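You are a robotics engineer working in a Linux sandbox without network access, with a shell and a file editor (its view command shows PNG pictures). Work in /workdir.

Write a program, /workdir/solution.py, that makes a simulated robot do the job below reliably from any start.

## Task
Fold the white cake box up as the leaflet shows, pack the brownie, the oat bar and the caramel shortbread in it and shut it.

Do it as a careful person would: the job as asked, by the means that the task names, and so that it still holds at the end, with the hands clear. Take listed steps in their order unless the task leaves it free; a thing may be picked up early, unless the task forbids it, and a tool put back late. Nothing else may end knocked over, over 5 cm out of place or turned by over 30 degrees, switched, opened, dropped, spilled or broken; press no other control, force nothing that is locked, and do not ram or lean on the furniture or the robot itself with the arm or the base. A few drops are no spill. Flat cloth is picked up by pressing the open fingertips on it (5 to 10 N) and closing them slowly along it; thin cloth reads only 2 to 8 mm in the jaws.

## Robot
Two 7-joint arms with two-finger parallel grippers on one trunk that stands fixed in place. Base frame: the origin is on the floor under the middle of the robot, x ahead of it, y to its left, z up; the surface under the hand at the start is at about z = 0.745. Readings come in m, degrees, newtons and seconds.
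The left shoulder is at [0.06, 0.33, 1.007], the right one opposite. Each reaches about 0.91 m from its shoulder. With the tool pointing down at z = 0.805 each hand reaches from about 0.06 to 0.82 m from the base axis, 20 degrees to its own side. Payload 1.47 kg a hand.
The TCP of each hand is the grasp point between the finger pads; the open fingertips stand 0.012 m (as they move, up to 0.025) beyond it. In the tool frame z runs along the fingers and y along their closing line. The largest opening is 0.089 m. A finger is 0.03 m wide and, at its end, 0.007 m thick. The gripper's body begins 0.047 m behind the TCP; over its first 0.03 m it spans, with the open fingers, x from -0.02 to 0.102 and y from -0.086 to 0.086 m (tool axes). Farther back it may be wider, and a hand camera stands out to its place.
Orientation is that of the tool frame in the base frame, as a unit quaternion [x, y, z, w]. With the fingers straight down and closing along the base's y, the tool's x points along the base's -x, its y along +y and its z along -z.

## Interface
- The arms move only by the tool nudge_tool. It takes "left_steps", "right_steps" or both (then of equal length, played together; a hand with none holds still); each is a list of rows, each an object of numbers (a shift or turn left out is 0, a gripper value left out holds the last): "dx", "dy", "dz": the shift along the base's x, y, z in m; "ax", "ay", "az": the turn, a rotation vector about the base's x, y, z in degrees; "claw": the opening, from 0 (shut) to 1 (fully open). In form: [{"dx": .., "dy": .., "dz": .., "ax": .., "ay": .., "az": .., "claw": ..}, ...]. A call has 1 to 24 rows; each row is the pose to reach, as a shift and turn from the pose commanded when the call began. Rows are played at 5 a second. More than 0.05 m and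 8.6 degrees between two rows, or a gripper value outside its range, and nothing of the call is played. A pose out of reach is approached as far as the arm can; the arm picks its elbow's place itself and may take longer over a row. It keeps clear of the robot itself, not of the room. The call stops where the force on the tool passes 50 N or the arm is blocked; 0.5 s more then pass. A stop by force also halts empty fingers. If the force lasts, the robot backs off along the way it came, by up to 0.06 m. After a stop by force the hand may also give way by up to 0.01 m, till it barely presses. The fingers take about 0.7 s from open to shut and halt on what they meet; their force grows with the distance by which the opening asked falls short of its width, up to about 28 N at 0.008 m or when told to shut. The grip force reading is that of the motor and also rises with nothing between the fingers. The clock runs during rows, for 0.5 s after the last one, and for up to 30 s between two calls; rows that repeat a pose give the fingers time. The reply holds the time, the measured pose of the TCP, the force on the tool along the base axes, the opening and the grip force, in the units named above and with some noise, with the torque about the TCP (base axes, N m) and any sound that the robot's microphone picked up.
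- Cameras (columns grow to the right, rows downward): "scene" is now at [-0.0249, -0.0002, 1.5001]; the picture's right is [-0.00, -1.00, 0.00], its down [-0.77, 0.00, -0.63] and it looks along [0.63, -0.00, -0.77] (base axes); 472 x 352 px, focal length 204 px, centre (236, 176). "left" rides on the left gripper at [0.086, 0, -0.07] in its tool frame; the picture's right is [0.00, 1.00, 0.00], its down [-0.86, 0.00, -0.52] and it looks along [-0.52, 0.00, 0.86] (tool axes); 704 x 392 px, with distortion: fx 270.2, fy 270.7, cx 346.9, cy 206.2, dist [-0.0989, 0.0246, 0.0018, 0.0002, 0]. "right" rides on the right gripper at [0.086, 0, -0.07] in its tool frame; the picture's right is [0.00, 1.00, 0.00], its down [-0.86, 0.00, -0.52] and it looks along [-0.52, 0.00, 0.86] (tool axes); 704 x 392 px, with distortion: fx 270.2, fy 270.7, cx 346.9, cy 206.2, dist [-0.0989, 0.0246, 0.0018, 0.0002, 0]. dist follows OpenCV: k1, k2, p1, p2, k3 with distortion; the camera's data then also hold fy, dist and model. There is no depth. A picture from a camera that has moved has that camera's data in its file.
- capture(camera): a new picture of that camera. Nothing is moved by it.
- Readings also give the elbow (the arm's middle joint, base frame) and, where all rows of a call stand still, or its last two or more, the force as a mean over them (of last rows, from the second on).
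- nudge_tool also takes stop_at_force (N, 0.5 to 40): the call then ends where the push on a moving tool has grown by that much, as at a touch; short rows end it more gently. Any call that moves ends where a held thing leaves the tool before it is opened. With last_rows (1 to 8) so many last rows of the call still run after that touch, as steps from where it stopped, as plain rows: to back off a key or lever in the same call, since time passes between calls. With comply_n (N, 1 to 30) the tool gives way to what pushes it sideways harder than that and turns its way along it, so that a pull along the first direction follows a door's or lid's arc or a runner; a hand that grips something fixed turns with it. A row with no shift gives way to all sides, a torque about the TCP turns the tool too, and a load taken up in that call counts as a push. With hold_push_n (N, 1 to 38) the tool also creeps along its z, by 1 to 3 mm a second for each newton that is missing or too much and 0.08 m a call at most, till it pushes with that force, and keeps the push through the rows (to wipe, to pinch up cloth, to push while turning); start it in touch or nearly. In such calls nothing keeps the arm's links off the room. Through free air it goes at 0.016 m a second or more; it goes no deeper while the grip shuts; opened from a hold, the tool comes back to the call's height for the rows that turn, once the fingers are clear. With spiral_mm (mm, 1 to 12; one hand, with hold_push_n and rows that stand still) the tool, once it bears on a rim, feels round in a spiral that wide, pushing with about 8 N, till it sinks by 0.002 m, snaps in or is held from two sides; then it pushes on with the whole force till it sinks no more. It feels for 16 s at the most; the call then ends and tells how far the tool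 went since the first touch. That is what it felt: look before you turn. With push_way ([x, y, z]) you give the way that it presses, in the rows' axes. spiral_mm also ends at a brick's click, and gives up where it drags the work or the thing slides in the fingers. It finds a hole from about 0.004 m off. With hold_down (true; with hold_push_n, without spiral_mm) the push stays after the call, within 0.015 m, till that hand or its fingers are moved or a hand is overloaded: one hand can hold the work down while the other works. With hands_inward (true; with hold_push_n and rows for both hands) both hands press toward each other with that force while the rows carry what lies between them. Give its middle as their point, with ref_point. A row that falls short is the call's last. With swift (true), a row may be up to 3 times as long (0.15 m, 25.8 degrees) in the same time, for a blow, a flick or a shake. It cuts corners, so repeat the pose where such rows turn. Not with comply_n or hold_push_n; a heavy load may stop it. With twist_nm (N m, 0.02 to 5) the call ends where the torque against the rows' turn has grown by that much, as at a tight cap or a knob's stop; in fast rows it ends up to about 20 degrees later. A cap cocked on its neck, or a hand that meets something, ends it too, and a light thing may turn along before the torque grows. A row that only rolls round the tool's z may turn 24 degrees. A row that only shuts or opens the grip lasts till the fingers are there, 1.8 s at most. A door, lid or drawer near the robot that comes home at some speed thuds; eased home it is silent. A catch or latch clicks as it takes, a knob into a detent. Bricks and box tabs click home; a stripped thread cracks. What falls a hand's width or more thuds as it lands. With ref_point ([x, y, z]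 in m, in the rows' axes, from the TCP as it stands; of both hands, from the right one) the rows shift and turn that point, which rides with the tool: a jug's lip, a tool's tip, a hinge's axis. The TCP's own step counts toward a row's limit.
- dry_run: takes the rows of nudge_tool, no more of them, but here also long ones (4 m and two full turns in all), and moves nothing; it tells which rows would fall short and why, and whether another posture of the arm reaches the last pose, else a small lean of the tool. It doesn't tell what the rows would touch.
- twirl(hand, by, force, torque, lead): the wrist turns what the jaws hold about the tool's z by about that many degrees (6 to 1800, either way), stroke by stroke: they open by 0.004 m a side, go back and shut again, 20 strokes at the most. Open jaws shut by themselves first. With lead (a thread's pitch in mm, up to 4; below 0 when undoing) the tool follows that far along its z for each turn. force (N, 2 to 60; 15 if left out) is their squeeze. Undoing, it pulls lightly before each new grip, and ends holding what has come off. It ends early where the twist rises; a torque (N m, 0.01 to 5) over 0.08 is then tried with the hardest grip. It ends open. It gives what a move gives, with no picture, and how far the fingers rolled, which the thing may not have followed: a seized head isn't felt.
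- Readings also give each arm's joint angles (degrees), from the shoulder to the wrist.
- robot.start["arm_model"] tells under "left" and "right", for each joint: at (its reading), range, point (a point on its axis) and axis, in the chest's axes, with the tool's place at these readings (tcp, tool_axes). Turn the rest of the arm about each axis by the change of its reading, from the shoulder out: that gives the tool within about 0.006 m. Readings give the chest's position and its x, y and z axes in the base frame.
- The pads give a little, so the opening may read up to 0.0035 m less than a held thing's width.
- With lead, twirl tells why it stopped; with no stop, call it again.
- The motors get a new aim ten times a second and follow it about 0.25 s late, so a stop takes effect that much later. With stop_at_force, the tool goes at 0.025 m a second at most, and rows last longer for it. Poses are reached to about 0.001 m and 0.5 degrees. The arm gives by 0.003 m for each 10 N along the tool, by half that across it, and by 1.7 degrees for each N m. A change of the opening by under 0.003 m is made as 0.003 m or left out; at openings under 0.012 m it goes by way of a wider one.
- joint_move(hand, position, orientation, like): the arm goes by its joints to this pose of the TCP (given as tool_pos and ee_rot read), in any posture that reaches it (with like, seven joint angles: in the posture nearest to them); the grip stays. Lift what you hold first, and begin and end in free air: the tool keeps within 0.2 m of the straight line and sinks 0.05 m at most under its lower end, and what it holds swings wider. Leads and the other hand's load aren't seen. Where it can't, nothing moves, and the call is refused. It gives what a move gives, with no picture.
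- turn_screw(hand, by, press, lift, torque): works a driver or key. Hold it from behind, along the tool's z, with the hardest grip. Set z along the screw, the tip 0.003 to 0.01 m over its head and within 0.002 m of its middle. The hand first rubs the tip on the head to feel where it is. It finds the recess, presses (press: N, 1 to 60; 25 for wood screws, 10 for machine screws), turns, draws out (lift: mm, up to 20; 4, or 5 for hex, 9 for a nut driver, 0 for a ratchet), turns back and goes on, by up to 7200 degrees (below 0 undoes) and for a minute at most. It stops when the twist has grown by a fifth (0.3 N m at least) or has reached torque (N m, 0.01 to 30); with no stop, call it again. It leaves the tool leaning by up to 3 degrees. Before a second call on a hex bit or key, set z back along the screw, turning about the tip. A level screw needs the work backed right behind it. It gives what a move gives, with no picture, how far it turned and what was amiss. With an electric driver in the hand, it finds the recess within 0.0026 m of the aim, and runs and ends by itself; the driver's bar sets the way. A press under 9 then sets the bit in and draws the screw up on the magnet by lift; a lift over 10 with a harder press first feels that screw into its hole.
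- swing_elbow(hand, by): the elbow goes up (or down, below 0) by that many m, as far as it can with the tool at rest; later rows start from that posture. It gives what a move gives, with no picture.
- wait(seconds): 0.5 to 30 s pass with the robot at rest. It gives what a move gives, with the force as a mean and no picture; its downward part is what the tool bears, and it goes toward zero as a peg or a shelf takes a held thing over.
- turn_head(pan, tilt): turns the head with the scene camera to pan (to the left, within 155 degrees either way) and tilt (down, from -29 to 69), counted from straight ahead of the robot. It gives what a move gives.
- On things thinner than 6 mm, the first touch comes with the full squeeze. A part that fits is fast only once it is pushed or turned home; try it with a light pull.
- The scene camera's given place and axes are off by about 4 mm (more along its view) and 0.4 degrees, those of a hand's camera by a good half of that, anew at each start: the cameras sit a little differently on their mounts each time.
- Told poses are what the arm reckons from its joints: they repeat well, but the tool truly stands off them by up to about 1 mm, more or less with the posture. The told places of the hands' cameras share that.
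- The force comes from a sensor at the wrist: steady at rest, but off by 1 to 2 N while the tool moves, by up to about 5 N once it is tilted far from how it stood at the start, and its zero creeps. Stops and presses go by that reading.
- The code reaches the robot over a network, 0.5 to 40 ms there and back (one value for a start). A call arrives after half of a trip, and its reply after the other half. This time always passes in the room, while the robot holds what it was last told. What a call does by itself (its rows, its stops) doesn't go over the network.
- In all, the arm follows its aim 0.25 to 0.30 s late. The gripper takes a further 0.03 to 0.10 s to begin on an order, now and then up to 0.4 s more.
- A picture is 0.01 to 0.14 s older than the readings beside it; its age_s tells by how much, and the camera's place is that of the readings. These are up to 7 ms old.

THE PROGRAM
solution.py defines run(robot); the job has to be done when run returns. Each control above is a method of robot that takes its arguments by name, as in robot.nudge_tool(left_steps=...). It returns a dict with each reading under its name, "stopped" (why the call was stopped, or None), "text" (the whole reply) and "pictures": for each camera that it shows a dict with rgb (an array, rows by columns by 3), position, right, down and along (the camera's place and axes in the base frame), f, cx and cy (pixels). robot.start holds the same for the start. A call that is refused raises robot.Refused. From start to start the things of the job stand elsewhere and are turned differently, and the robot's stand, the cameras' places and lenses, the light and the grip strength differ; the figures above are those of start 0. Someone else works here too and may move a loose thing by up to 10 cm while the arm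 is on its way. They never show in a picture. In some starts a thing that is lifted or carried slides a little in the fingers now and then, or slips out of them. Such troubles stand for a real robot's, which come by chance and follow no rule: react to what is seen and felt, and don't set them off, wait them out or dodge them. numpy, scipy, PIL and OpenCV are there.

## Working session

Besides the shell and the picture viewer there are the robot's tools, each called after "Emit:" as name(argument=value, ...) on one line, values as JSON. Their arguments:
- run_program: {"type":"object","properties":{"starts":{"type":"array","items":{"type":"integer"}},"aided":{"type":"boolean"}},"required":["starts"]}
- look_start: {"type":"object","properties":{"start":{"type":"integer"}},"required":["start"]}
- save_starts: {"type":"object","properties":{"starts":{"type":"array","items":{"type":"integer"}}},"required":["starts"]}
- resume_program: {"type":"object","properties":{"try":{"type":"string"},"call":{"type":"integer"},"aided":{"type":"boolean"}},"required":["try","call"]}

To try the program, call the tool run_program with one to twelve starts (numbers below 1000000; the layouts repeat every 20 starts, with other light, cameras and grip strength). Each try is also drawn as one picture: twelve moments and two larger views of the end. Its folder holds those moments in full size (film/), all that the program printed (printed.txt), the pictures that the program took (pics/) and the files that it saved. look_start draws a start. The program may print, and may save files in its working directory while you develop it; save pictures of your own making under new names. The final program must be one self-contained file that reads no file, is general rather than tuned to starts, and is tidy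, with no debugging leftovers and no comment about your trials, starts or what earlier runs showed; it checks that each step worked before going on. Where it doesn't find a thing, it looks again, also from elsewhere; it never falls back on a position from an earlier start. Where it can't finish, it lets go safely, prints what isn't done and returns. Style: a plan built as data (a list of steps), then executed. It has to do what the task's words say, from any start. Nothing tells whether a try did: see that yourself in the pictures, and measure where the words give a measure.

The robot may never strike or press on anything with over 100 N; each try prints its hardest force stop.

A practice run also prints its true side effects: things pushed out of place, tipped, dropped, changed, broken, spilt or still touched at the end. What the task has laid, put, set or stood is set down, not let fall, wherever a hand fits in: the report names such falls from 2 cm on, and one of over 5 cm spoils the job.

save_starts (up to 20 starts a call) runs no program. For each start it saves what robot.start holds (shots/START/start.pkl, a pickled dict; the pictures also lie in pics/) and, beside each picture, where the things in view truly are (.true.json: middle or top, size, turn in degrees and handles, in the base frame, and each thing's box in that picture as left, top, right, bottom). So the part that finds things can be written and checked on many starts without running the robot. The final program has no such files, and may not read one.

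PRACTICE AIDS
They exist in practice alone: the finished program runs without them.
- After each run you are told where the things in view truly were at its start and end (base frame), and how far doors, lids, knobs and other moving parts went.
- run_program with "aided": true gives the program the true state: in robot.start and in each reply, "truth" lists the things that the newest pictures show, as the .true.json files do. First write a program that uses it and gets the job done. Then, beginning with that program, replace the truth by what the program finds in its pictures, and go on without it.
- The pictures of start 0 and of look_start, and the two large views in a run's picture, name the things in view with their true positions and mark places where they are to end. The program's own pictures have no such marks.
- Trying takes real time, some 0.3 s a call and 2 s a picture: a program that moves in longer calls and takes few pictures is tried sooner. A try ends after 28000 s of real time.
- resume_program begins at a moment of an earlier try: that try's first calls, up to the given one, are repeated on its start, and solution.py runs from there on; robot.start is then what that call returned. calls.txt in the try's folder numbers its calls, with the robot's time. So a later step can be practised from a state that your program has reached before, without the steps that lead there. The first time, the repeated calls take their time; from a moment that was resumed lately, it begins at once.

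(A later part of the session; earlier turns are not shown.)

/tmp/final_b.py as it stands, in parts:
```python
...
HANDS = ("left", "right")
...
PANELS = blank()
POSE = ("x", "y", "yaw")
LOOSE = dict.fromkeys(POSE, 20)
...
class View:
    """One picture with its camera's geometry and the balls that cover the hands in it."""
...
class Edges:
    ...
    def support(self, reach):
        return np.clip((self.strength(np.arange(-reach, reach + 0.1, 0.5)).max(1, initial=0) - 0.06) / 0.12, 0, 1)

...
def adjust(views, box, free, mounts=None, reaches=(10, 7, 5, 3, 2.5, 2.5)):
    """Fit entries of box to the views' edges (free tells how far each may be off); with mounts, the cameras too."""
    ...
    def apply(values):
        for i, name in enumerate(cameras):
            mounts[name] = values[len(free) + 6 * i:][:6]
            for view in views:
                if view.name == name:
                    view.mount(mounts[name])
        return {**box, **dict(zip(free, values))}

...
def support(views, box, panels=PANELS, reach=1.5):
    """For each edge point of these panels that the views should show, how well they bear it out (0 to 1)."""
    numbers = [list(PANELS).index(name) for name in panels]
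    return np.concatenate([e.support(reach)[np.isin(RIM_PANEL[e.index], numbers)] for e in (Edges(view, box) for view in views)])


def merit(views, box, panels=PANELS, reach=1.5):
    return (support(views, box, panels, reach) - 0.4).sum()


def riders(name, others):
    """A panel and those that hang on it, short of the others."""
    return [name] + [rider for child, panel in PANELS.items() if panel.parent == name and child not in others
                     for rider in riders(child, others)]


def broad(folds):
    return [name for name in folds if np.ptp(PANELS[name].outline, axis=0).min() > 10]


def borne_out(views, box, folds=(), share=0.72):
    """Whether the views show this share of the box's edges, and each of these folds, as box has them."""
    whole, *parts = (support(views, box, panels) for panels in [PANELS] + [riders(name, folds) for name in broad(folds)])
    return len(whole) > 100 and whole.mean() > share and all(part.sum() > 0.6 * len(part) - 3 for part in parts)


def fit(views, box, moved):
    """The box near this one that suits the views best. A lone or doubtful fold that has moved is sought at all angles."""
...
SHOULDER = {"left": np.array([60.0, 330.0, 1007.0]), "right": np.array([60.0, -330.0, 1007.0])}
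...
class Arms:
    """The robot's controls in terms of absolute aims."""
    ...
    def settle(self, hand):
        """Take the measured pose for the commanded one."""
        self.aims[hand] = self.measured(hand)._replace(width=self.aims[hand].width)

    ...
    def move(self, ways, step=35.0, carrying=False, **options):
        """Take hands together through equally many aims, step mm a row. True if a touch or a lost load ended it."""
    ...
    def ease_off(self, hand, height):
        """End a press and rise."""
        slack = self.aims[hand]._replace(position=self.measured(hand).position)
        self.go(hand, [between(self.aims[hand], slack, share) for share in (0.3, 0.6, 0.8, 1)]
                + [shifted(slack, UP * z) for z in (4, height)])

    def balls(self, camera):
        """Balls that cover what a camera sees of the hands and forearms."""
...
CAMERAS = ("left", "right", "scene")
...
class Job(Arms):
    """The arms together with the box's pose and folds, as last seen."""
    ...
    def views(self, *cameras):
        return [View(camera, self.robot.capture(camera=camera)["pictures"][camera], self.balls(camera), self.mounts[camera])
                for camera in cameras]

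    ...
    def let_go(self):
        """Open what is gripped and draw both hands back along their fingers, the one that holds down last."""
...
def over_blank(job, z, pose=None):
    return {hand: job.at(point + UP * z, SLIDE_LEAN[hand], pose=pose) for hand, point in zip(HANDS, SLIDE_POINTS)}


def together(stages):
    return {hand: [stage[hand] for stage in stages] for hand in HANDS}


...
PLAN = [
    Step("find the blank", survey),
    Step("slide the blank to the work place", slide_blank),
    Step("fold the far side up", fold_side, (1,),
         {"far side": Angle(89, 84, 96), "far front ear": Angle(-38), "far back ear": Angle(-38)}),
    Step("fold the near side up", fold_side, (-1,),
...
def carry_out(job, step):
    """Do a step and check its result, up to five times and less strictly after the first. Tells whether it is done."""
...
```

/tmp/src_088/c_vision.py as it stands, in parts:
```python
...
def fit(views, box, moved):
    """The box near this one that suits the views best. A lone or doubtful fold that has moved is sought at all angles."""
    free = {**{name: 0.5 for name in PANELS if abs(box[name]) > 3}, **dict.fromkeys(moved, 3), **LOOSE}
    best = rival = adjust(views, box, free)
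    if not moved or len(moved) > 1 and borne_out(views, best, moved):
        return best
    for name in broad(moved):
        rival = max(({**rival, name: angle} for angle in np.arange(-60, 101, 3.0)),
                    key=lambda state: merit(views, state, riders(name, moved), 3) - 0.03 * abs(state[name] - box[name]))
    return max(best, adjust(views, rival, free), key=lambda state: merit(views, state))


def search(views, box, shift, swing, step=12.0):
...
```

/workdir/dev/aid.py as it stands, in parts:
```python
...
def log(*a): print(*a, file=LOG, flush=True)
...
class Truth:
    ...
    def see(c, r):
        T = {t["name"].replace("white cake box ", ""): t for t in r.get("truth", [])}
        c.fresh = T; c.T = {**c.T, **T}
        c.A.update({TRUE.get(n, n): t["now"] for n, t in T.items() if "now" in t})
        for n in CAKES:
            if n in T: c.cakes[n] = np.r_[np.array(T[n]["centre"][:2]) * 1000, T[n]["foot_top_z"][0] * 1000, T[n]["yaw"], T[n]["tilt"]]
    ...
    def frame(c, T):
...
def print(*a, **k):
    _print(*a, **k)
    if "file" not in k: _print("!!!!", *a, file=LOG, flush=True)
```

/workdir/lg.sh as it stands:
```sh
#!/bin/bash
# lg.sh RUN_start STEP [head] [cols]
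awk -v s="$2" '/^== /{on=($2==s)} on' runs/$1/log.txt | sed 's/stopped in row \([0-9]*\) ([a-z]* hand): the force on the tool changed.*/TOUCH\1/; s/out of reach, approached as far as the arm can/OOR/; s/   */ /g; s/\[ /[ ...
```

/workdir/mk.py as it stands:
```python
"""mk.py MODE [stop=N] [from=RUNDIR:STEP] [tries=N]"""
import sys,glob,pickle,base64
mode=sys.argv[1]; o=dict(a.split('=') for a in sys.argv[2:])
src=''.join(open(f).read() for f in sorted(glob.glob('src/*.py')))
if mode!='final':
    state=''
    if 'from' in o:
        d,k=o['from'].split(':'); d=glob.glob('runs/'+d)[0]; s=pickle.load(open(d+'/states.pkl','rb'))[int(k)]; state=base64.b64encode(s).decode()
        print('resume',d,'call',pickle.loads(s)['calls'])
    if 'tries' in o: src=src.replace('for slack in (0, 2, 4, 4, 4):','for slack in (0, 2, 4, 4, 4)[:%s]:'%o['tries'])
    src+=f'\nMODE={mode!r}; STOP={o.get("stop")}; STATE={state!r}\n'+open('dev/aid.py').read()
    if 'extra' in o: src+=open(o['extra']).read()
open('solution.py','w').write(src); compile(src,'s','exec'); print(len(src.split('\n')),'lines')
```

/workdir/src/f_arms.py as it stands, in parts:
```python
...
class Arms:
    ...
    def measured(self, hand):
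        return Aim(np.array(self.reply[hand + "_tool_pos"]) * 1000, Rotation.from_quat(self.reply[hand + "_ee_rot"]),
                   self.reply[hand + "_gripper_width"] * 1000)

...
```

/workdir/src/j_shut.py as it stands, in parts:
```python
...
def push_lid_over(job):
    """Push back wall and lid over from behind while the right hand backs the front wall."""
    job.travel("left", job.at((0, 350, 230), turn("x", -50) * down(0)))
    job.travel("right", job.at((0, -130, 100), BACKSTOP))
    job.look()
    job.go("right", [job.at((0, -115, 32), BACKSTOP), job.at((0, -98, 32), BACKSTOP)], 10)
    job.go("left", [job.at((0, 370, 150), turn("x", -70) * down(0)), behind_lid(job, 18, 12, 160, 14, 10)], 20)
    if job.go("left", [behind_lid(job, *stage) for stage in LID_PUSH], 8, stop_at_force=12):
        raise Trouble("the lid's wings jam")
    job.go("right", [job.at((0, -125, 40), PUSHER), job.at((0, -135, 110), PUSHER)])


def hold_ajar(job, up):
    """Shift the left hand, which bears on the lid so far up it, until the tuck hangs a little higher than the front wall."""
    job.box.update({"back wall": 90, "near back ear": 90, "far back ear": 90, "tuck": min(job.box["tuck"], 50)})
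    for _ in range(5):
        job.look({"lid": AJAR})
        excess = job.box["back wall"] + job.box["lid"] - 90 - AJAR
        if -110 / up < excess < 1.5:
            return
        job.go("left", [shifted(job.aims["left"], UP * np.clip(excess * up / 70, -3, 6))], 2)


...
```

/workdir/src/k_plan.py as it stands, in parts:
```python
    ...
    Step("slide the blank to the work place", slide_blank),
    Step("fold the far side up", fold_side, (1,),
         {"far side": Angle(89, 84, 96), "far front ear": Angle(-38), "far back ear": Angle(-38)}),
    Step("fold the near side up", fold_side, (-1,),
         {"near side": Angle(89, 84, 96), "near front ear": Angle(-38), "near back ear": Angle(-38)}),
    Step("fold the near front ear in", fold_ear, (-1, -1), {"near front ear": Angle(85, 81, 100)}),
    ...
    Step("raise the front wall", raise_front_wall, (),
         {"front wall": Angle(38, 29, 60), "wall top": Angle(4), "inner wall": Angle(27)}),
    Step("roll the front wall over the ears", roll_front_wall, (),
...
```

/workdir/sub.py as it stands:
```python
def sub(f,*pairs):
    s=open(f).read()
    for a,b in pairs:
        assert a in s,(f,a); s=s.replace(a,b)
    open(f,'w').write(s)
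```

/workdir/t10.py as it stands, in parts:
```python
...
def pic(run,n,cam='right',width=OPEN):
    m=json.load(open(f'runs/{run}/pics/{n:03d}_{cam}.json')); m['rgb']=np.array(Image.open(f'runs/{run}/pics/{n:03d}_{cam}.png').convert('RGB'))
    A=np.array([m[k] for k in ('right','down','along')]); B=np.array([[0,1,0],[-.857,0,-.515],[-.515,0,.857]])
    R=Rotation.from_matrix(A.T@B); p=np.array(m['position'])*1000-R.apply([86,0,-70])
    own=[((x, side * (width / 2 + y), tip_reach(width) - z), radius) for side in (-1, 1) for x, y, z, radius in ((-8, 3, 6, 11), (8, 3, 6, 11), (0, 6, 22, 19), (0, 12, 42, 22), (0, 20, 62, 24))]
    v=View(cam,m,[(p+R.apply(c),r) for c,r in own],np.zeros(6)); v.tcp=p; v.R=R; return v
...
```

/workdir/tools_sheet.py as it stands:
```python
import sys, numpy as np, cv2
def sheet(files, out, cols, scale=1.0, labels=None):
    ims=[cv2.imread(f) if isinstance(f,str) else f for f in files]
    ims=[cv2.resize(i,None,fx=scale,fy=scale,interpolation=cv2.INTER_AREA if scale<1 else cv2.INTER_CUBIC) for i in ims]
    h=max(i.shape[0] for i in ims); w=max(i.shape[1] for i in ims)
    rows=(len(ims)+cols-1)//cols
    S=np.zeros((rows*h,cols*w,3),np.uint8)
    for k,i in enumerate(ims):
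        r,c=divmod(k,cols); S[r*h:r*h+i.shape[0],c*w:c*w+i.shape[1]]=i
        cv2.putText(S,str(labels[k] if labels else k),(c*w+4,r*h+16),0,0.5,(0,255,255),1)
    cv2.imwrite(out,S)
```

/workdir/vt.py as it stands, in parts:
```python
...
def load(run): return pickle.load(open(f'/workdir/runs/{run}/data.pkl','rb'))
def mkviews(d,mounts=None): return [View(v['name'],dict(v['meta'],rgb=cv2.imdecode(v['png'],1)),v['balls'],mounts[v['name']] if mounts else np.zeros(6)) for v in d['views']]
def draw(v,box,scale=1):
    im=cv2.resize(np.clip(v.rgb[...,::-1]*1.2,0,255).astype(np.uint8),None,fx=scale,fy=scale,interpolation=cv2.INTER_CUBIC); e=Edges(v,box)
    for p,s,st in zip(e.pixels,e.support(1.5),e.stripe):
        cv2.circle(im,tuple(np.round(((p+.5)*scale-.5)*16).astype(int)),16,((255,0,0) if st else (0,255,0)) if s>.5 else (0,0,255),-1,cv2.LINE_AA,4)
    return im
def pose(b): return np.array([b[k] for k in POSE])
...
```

View /workdir/view/a.png

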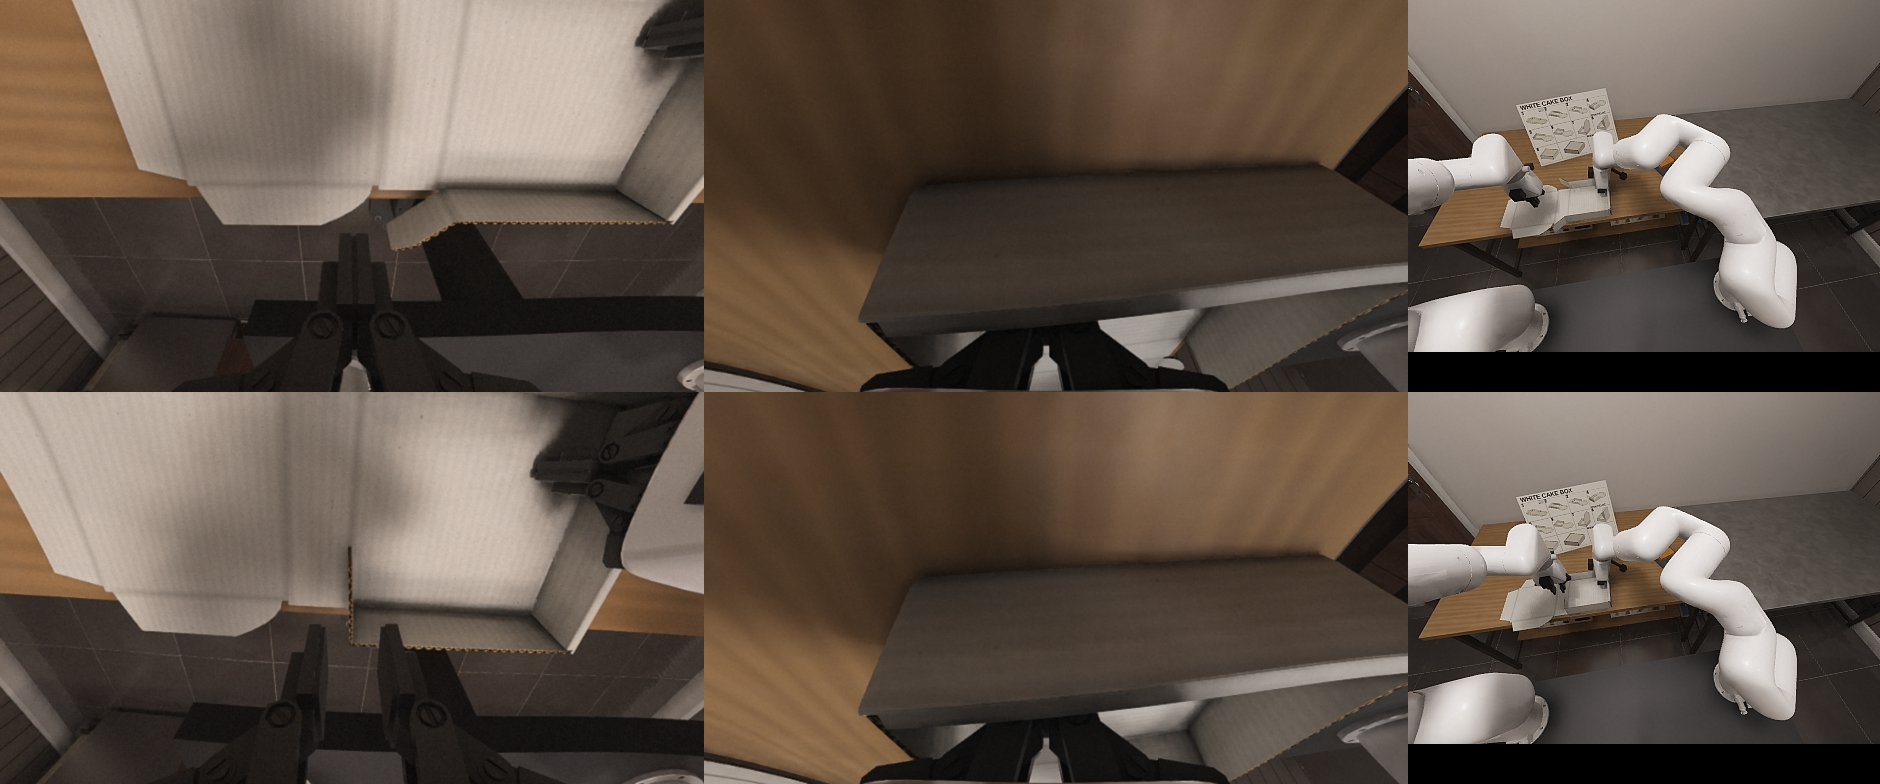

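```bash
cd /workdir && cat runs/089_start400/pics/262_left.json | head -c 900; echo; for r in runs/088_*; do grep -h "look" $r/log.txt | grep -E " [nf][BF]E=" | grep -v "S=" | sed 's/.*\] //' | awk '{printf "%s ", $2}'; echo; done; cat vt.py | head -40
```

```text
{"position": [0.5218, 0.2458, 0.9547], "right": [0.0786, -0.9969, 0.0046], "down": [-0.8695, -0.0663, 0.4895], "along": [-0.4876, -0.0425, -0.872], "f": 270.2, "cx": 346.9, "cy": 206.2, "fy": 270.7, "dist": [-0.0989, 0.0246, 0.0018, 0.0002, 0], "model": "radial", "age_s": 0.131}
nFE=84.9+1.4 fFE=84.4+1.6 nBE=85.8-0.8 fBE=86.0-0.4 
nFE=84.7+0.4 fFE=84.5+0.3 nBE=85.8-0.2 fBE=85.8+0.1 
nFE=84.5-0.8 fFE=84.4-0.8 nBE=85.7-0.2 fBE=85.5-0.1 
nFE=84.6-0.3 fFE=84.6+0.0 nBE=85.7-0.2 fBE=85.4+0.2 
nFE=84.2-0.1 fFE=85.0+0.3 nBE=85.7-0.3 fBE=86.0-0.2 
nFE=86.1-0.8 fFE=84.5-0.5 nBE=86.0-0.8 fBE=85.6+0.5 
nFE=84.5+0.5 fFE=84.7+0.2 nBE=85.9-0.4 fBE=85.5-0.1 
nFE=84.8-0.2 fFE=84.5+0.5 nBE=85.9-0.4 fBE=85.9+0.1 
nFE=84.5-0.8 fFE=84.6-1.2 nBE=85.8-0.5 fBE=86.0+0.4 
nFE=84.6+0.5 fFE=84.6-0.4 nBE=85.7+0.6 fBE=85.7+1.0 
nFE=84.5-0.8 fFE=84.6-0.4 nBE=85.6-0.6 fBE=86.1-0.3 
nFE=84.4+0.5 fFE=84.7+0.1 nBE=85.8-0.2 fBE=84.6-0.2 
import pickle,glob,time,sys,os
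import numpy as np,cv2
np.set_printoptions(precision=1,suppress=True,linewidth=200)
for f in sorted(glob.glob('/workdir/src/*.py')): exec(compile(open(f).read(),f,'exec'))
from tools_sheet import sheet
def ab(n): return {"lid": "lid", "tuck": "T", "far wing": "fWg", "near wing": "nWg"}.get(n) or "".join(w[0] if w in ("near", "far") else w[0].upper() for w in n.split())
def load(run): return pickle.load(open(f'/workdir/runs/{run}/data.pkl','rb'))
def mkviews(d,mounts=None): return [View(v['name'],dict(v['meta'],rgb=cv2.imdecode(v['png'],1)),v['balls'],mounts[v['name']] if mounts else np.zeros(6)) for v in d['views']]
def draw(v,box,scale=1):
    im=cv2.resize(np.clip(v.rgb[...,::-1]*1.2,0,255).astype(np.uint8),None,fx=scale,fy=scale,interpolation=cv2.INTER_CUBIC); e=Edges(v,box)
    for p,s,st in zip(e.pixels,e.support(1.5),e.stripe):
        cv2.circle(im,tuple(np.round(((p+.5)*scale-.5)*16).astype(int)),16,((255,0,0) if st else (0,255,0)) if s>.5 else (0,0,255),-1,cv2.LINE_AA,4)
    return im
def pose(b): return np.array([b[k] for k in POSE])
def mounts_of(D):
    M={k:np.zeros(6) for k in CAMERAS}; adjust(mkviews(D[1]),D[1]['box'],dict.fromkeys(POSE,20),M); return M
```

```bash
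cd /workdir && cat > rp.py <<'E'
"""replay of an unaided look from its pictures"""
from vt import *
import json
from PIL import Image
def tool_of(meta):
    r,d,a=(np.array(meta[k]) for k in('right','down','along'))
    C=np.array([[0,1,0],[-.856,0,-.517],[-.517,0,.856]]); R=np.column_stack([r,d,a])@C
    R=Rotation.from_matrix(R); return np.array(meta['position'])-R.apply([.086,0,-.07]),R
def replay(run,n,widths=(0,0)):
    p=f'runs/{run}/pics/'; names=[f'{n-2:03d}_left',f'{n-1:03d}_right',f'{n:03d}_scene']
    metas=[json.load(open(p+x+'.json')) for x in names]
    A=Arms.__new__(Arms); A.reply={}
    for h,m,w in zip(HANDS,metas,widths):
        t,R=tool_of(m); A.reply.update({h+'_tool_pos':t,h+'_ee_rot':R.as_quat(),h+'_gripper_width':w/1000,h+'_elbow':(SHOULDER[h]+[100,0,280])/1000})
    return [View(c,dict(m,rgb=np.array(Image.open(p+x+'.png').convert('RGB'))),A.balls(c),np.zeros(6)) for c,m,x in zip(CAMERAS,metas,names)]
E
cat > t16.py <<'E'
from rp import *
vs=replay('089_start400',264,(24,0))
box={**dict.fromkeys(PANELS,0.),'x':481,'y':149,'yaw':2,'near side':89,'far side':89,'near front ear':89.6,'far front ear':89.6,'front wall':89.5,'wall top':80,'inner wall':99,'near back ear':86,'far back ear':-38}
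M={k:np.zeros(6) for k in CAMERAS}
b=adjust(vs,box,{**LOOSE,'near back ear':3},M); print(pose(b),b['near back ear'])
n='near back ear'
for a in (-60,-58,-55,-40,78,80,82,83,84,85,86,87,88,90,92,95):
    s={**b,n:a}; print(a,[ (len(x),round(x.sum(),1)) for v in vs for x in [support([v],s,[n])]],round(merit(vs,s),1),round(merit(vs,s,[n],3),1))
f=fit(vs,{**b,n:86},{n:86}); print(pose(f),f[n])
cv2.imwrite('view/a.png',np.vstack([draw(vs[0],b,2)[200:700,300:1408],draw(vs[0],{**b,n:-58},2)[200:700,300:1408]]))
E
python3 t16.py
```

```text
[483.8 147.4   0.9] 85.63203863771648
-60 [(2, np.float32(0.0)), (1, np.float32(0.0)), (21, np.float32(17.8))] 215.3 12.0
-58 [(1, np.float32(0.0)), (1, np.float32(0.0)), (21, np.float32(17.8))] 215.1 12.1
-55 [(3, np.float32(0.4)), (1, np.float32(0.0)), (22, np.float32(18.4))] 214.9 11.8
-40 [(6, np.float32(1.0)), (0, np.float32(0.0)), (18, np.float32(11.9))] 206.7 7.5
78 [(11, np.float32(2.2)), (0, np.float32(0.0)), (0, np.float32(0.0))] 206.8 0.3
80 [(11, np.float32(3.9)), (0, np.float32(0.0)), (0, np.float32(0.0))] 208.6 0.7
82 [(11, np.float32(5.5)), (0, np.float32(0.0)), (0, np.float32(0.0))] 211.6 5.8
83 [(11, np.float32(9.4)), (0, np.float32(0.0)), (0, np.float32(0.0))] 216.4 5.7
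84 [(11, np.float32(10.1)), (0, np.float32(0.0)), (0, np.float32(0.0))] 217.1 5.7
85 [(10, np.float32(8.9)), (0, np.float32(0.0)), (0, np.float32(0.0))] 216.3 5.7
86 [(10, np.float32(8.9)), (0, np.float32(0.0)), (0, np.float32(0.0))] 216.3 5.7
87 [(10, np.float32(8.9)), (0, np.float32(0.0)), (0, np.float32(0.0))] 216.3 5.7
88 [(10, np.float32(8.9)), (0, np.float32(0.0)), (0, np.float32(0.0))] 216.3 5.7
90 [(9, np.float32(4.6)), (0, np.float32(0.0)), (0, np.float32(0.0))] 211.6 2.7
92 [(9, np.float32(4.6)), (0, np.float32(0.0)), (0, np.float32(0.0))] 210.6 1.3
95 [(10, np.float32(3.1)), (0, np.float32(0.0)), (0, np.float32(0.0))] 208.1 1.6
[483.8 147.4   0.8] 85.59488262735884
```

View /workdir/view/a.png

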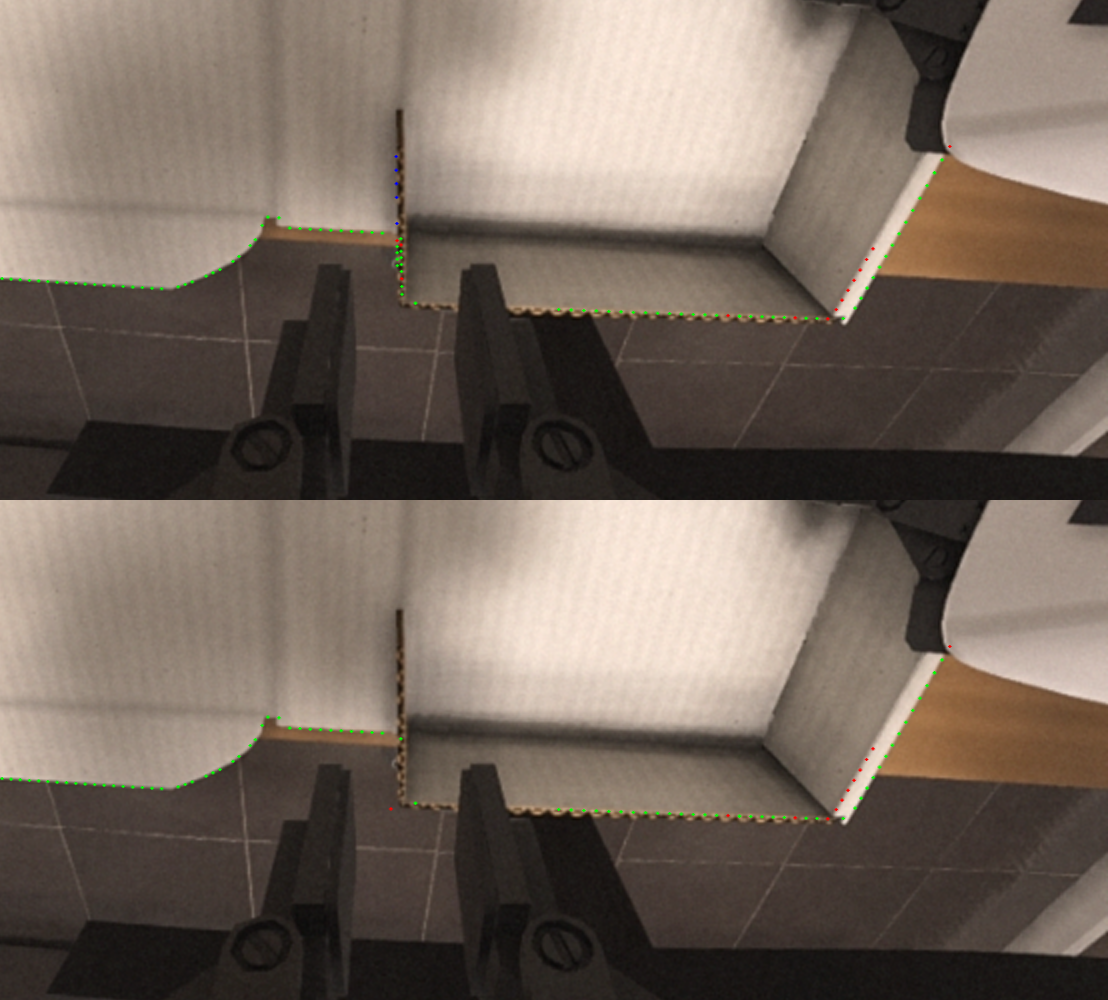

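```bash
cd /workdir && cat > t17.py <<'E'
from vt import *
from multiprocessing import Pool
def both(views,box,moved):
    free = {**{name: 0.5 for name in PANELS if abs(box[name]) > 3}, **dict.fromkeys(moved, 3), **LOOSE}
    best = rival = adjust(views, box, free)
    if len(moved) > 1 and borne_out(views, best, moved): return None
    for name in broad(moved):
        rival = max(({**rival, name: angle} for angle in np.arange(-60, 101, 3.0)),
                    key=lambda state: merit(views, state, riders(name, moved), 3) - 0.03 * abs(state[name] - box[name]))
    rival=adjust(views,rival,free)
    return best,rival
def one(run):
    D=load(run); out=[]; last=None
    for d in D:
        if d['kind']!='look': continue
        if d['args']:
            for tag,e,prior in (('real',d,d['prior']),('undone',last,last and {**last['found'],**{n:d['prior'][n] for n in d['args']}})):
                if e is None or (tag=='undone' and len(d['args'])>1): continue
                vs=mkviews(e,e['mounts']); r=both(vs,prior,d['args'])
                if r is None: continue
                b,v=r; T=e['box']; n=max(d['args'],key=lambda n:abs(b[n]-v[n]))
                out.append((run,tag,n,prior[n],T[n],b[n],v[n],merit(vs,v)-merit(vs,b),borne_out(vs,b,d['args'])))
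        last=d
    return out
if __name__=='__main__':
    runs=[os.path.basename(r) for r in sorted(glob.glob('runs/088_*'))]
    with Pool(2) as p: R=sum(p.map(one,runs),[])
    pickle.dump(R,open('/tmp/r17.pkl','wb'))
E
export OMP_NUM_THREADS=1; time python3 t17.py && python3 - <<'E'
import pickle,numpy as np
R=pickle.load(open('/tmp/r17.pkl','rb'))
print(len(R))
for r in R:
    if r[1]=='real' and abs(r[5]-r[6])>4 and r[7]>-12: print(r[0][-3:],r[1],r[2],*['%.0f'%x for x in r[3:8]],r[8])
import collections
G=collections.defaultdict(list)
for r in R:
    if r[1]=='undone' and abs(r[3]-r[4])>8: G[r[2],round(r[3])].append('%.0f%s%s'%(r[7],'b' if r[8] else '','' if abs(r[6]-r[4])<8 else '!'))
for k,v in G.items(): print(k,*v)
E
```

```text
228
('near front ear', 85) 20 20 21 16 20 17 15 21 15 20 17 20
('far front ear', 85) -3b! -2b! 3b! -3b! -1b! -2b! -0b! 5b 1b! -0b! -5b! -0b!
('inner wall', 26) -1b 2b 1b 2b 11b -2b 2b -2b 7b
('near back ear', 86) 39 27 31 33 38 29 32 28 32 29 31 33
('far back ear', 86) 1b! 0! -3! 0b! 5! -6! 3! 1! -0! 3! 4! -2!
('far wing', 91) 22b 19b 4b 19b 24b 5b 20b 13b 13b 10b 25b 24b
('near wing', 91) 27b 16b -4b 3b -3b 24b 21b 9b 2b -7b 16b 6b
('tuck', 49) 41 38 32! 46 49 20! 49 52 44 38 42 44
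('lid', 66) 302 297 323 327 339 307 321 287 324 303 315 336
('inner wall', 15) 1b -0b 1b
real	3m3.906s
user	5m56.096s
sys	0m0.809s
```

```bash
cd /workdir && python3 - <<'E'
from sub import sub
sub('src/c_vision.py',("""    return max(best, adjust(views, rival, free), key=lambda state: merit(views, state))
""","""    return max(best, adjust(views, rival, free),
               key=lambda state: merit(views, state) - 0.06 * sum(abs(state[name] - box[name]) for name in moved))
"""))
E
for r in 072_start107 078_start209 088_start330; do echo $r; ./lg.sh $r 1 14 260; done
```

```text
072_start107
== 1 slide the blank to the work place (after call 13)
 14 23s L [-0. 117.5 69.7] F[0.8 0.2 -0.3] w0.0/18 j4/-27 R [-0.7 -117.4 69.5] F[-0.1 0.1 -0.4] w0.0/18 j32/63 |[0 1 1] t0
 look [447.9 195.7 -15.5] err [-0.1 -0.9 -0.2] 0.99 0.2s
 18 25s L [0.1 117.3 12.3] F[0.1 -0.1 0.3] w0.0/18 j4/-31 R [0.1 -116.8 12.1] F[-0.2 -0.1 0.3] w0.0/19 j33/65 |[0 1 1] t0
 19 26s L [-0.1 117.1 3. ] F[-4. -1.6 10.4] w0.0/18 j4/-32 R [0. -116.8 3. ] F[-1.7 -3.9 8.8] w0.0/18 j34/65 |[0 1 1] t0
 20 32s L [-79. 76. 3.1] F[4.6 4.6 11.3] w0.0/18 j6/-15 R [-5.7 -141.9 3. ] F[-4. 0.9 10.8] w0.0/18 j23/41 WT=1 |[-31 -19 1] t0
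 21 33s L [-82.6 71.2 3.5] F[0.6 -0.6 1. ] w0.0/18 j7/-12 R [-1.9 -144.9 3.5] F[0.3 -0.7 1.6] w0.0/18 j22/38 |[-31 -23 1] t0 stopped in row 1 (left hand): the force on the tool passed its limit at 50 N (the readings are from after the stop); the commanded pose
!!!! slide the blank to the work place: stopped in row 1 (left hand): the force on the tool passed its limit at 50 N (the readings are from after the stop); the commanded pose is now the measured one
 22 36s L [-89.6 85. 121.7] F[0.1 0. 0. ] w0.0/18 j1/-2 |[-31 -22 1] t0
 23 39s R [4.1 -160.5 122. ] F[-0.2 -0.1 0. ] w0.0/18 j16/32 |[-31 -22 2] t0
 look [412. 181.8 -1.7] err [0.4 -0.8 -0. ] 0.99 0.9s
 27 41s L [-0. 116.6 70.2] F[0.7 -0.3 -0.2] w0.0/18 j4/-13 R [-0.2 -116.5 70.1] F[-0.2 -0.2 -0.1] w0.0/18 j22/48 |[0 1 2] t0
 look [411.8 182.2 -1.7] err [0.2 -0.4 -0.1] 0.98 0.2s
078_start209
== 1 slide the blank to the work place (after call 13)
 14 20s L [-0. 116.6 70.3] F[-0.2 -0.1 -0.5] j13/3 R [-0.7 -116.8 69.7] F[-0.1 0.1 -0.3] w0.0/18 j25/24 |[0 3 1] t0
 look [449.4 82.7 1.1] err [-1. -1.9 0.1] 0.96 0.2s
 18 21s L [0.4 117.3 12.8] F[0.1 -0.1 -0.1] j13/-1 R [0.4 -116.6 12.5] F[0. 0.5 -0.5] w0.0/18 j25/23 |[1 2 1] t0
 19 23s L [0. 117.4 2.6] F[-4.3 1.5 10.8] j13/-2 R [0.3 -117. 2.7] F[-3.6 -2.6 9.4] w0.0/18 j25/22 |[2 2 1] t0
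 20 27s L [27. 153.6 3.5] F[0.3 -0.3 0.3] j8/-10 R [24.6 -77.7 3.6] F[-0.5 0.8 1.6] w0.0/0 j29/28 |[24 34 1] t0 stopped in row 21 (right hand): the force on the tool passed its limit at 50 N (the readings are from after the stop); the commanded pose is now the
!!!! slide the blank to the work place: stopped in row 21 (right hand): the force on the tool passed its limit at 50 N (the readings are from after the stop); the commanded pose is now the measured one
 21 30s L [27.8 170.7 121.6] F[0.1 0.2 -0.2] j7/-4 |[25 34 1] t0
 22 33s R [24.5 -94.2 121.9] F[-0.3 0.1 -0.2] w0.0/0 j27/28 |[25 34 2] t0
 look [472.8 114.1 0.2] err [-0.8 -2.5 -0.1] 0.98 0.4s
 26 35s L [-0.1 117.3 70.7] F[0.1 -0. -0.1] j9/-3 R [0.6 -116.4 70.5] F[0.5 0.1 0.1] w0.0/0 j28/28 |[1 3 2] t0
 look [472.6 114.2 0.2] err [-1.1 -2.3 -0.1] 0.97 0.2s
 30 36s L [-0.2 116.8 11.9] F[0.2 0.1 -0.2] w0.0/19 j8/-7 R [0.3 -116.6 11.6] F[0.1 0.3 0. ] w0.0/0 j28/27 |[1 3 2] t0
 31 38s L [-0.1 117.2 2.4] F[-4.4 1.1 10.1] w0.0/19 j8/-8 R [0.4 -116.9 3.2] F[-3.5 -2.9 9.5] w0.0/0 j28/26 |[1 3 1] t0
088_start330
== 1 slide the blank to the work place (after call 13)
 14 24s L [0.1 116.8 70.5] F[-0. -0.1 0.4] j16/30 R [0.2 -117. 69.8] F[0. 0.2 0.5] j15/-3 |[-1 1 1] t0
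 look [496.1 -81.6 3.9] err [0.4 -0.6 -0.1] 0.99 0.3s
 18 26s L [-0.2 116.7 11.5] F[-0.2 0.2 -0.2] j17/30 R [-0.3 -117.4 12.3] F[0. 0.2 0.1] j15/-7 |[0 1 1] t0
 19 27s L [0.3 116.6 3.2] F[-2. 1.9 5.8] j18/30 R [0.2 -116.9 3.2] F[-2.7 -0.4 5.9] j14/-8 |[0 1 1] t0
 20 33s L [5.7 191.2 3.3] F[0.4 -2.3 6.4] j8/17 R [-3.1 -41.1 3.4] F[-0.3 -2.9 5.6] j22/5 |[5 59 1] t0
 21 38s L [14.3 340.6 3.4] F[-0.8 -0. 3.4] w0.0/0 j-9/-8 R [-8.6 107.8 3.4] F[0.2 1.3 1.5] j37/28 |[16 178 1] t0 stopped in row 21 (left hand): the force on the tool passed its limit at 50 N (the readings are from after the stop); the commanded pose is now the
!!!! slide the blank to the work place: stopped in row 21 (left hand): the force on the tool passed its limit at 50 N (the readings are from after the stop); the commanded pose is now the measured one
 22 40s L [16.9 355.5 122.2] F[-0.2 -0.1 -0.3] w0.0/0 j-10/-8 |[17 178 1] t0
 23 43s R [-9. 91.6 122.8] F[-0.1 0.3 -0.1] j36/30 |[17 178 1] t0
 look FAILED [496.1 -81.6 3.9] err [-4.5 -179. 2.9] 0.10 1.2s
 27 46s L [-24.5 363.2 241.7] F[-0.2 0.1 0.1] w0.0/0 j-11/-7 |[17 178 1] t0
 28 48s L [7.2 482.2 250.8] F[-0.1 0. 0.1] w0.0/0 j-12/80 |[17 178 1] t0
 29 50s R [-43.9 67.5 239. ] F[-0.1 0.1 -0.6] j35/33 |[17 178 1] t0
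```

```bash
cd /workdir && cat > dev/x_slide.py <<'E'

def run(robot):
    job = Job(robot); Truth.see(robot.start)
    for step in PLAN[:2]: carry_out(job, step)
    home = job.work_place + np.array([10, 55, 0]); rng = np.random.default_rng(1); R = {}
    def true():
        p = Truth.frame(Truth.fresh)
        if p is not None: job.box.update(zip(POSE, p))
    for trial in range(27):
        v = "ABC"[trial % 3]; opt = {"A": dict(hold_push_n=7, push_way=[0, 0, -1]), "B": dict(hold_push_n=4, push_way=[0, 0, -1]), "C": {}}[v]
        z = 1 if v == "B" else 0
        r = R.setdefault(v, dict(n=0, stops=0, ratio=[]))
        try:
            job.move(together([over_blank(job, 40)])); job.views("scene"); true()
            job.move(together([over_blank(job, 40), over_blank(job, 12)])); job.move(together([over_blank(job, z)]), 3)
            start = job.pose; at = start
            for k in range(4):
                goal = home + np.array([rng.uniform(-15, 25), 50 * (-1) ** k, rng.uniform(-10, 10)])
                r["n"] += 1; before = Truth.frame(Truth.fresh)
                job.move(together([over_blank(job, z, p) for p in np.linspace(at, goal, 21)[1:]]), 10, **opt)
                after = Truth.frame(Truth.fresh)
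                if k == 0 and before is not None and after is not None: r["ratio"].append(np.linalg.norm((after - before)[:2]) / np.linalg.norm((goal - at)[:2]))
                at = goal
            for hand in HANDS: job.ease_off(hand, 40); job.settle(hand)
        except Trouble as t:
            r["stops"] += 1; log("STOP", v, t); job.let_go()
        true()
    print({v: (r["n"], r["stops"], round(float(np.median(r["ratio"])), 2)) for v, r in R.items()})
E
python3 mk.py vision extra=dev/x_slide.py
```

```text
1696 lines
```

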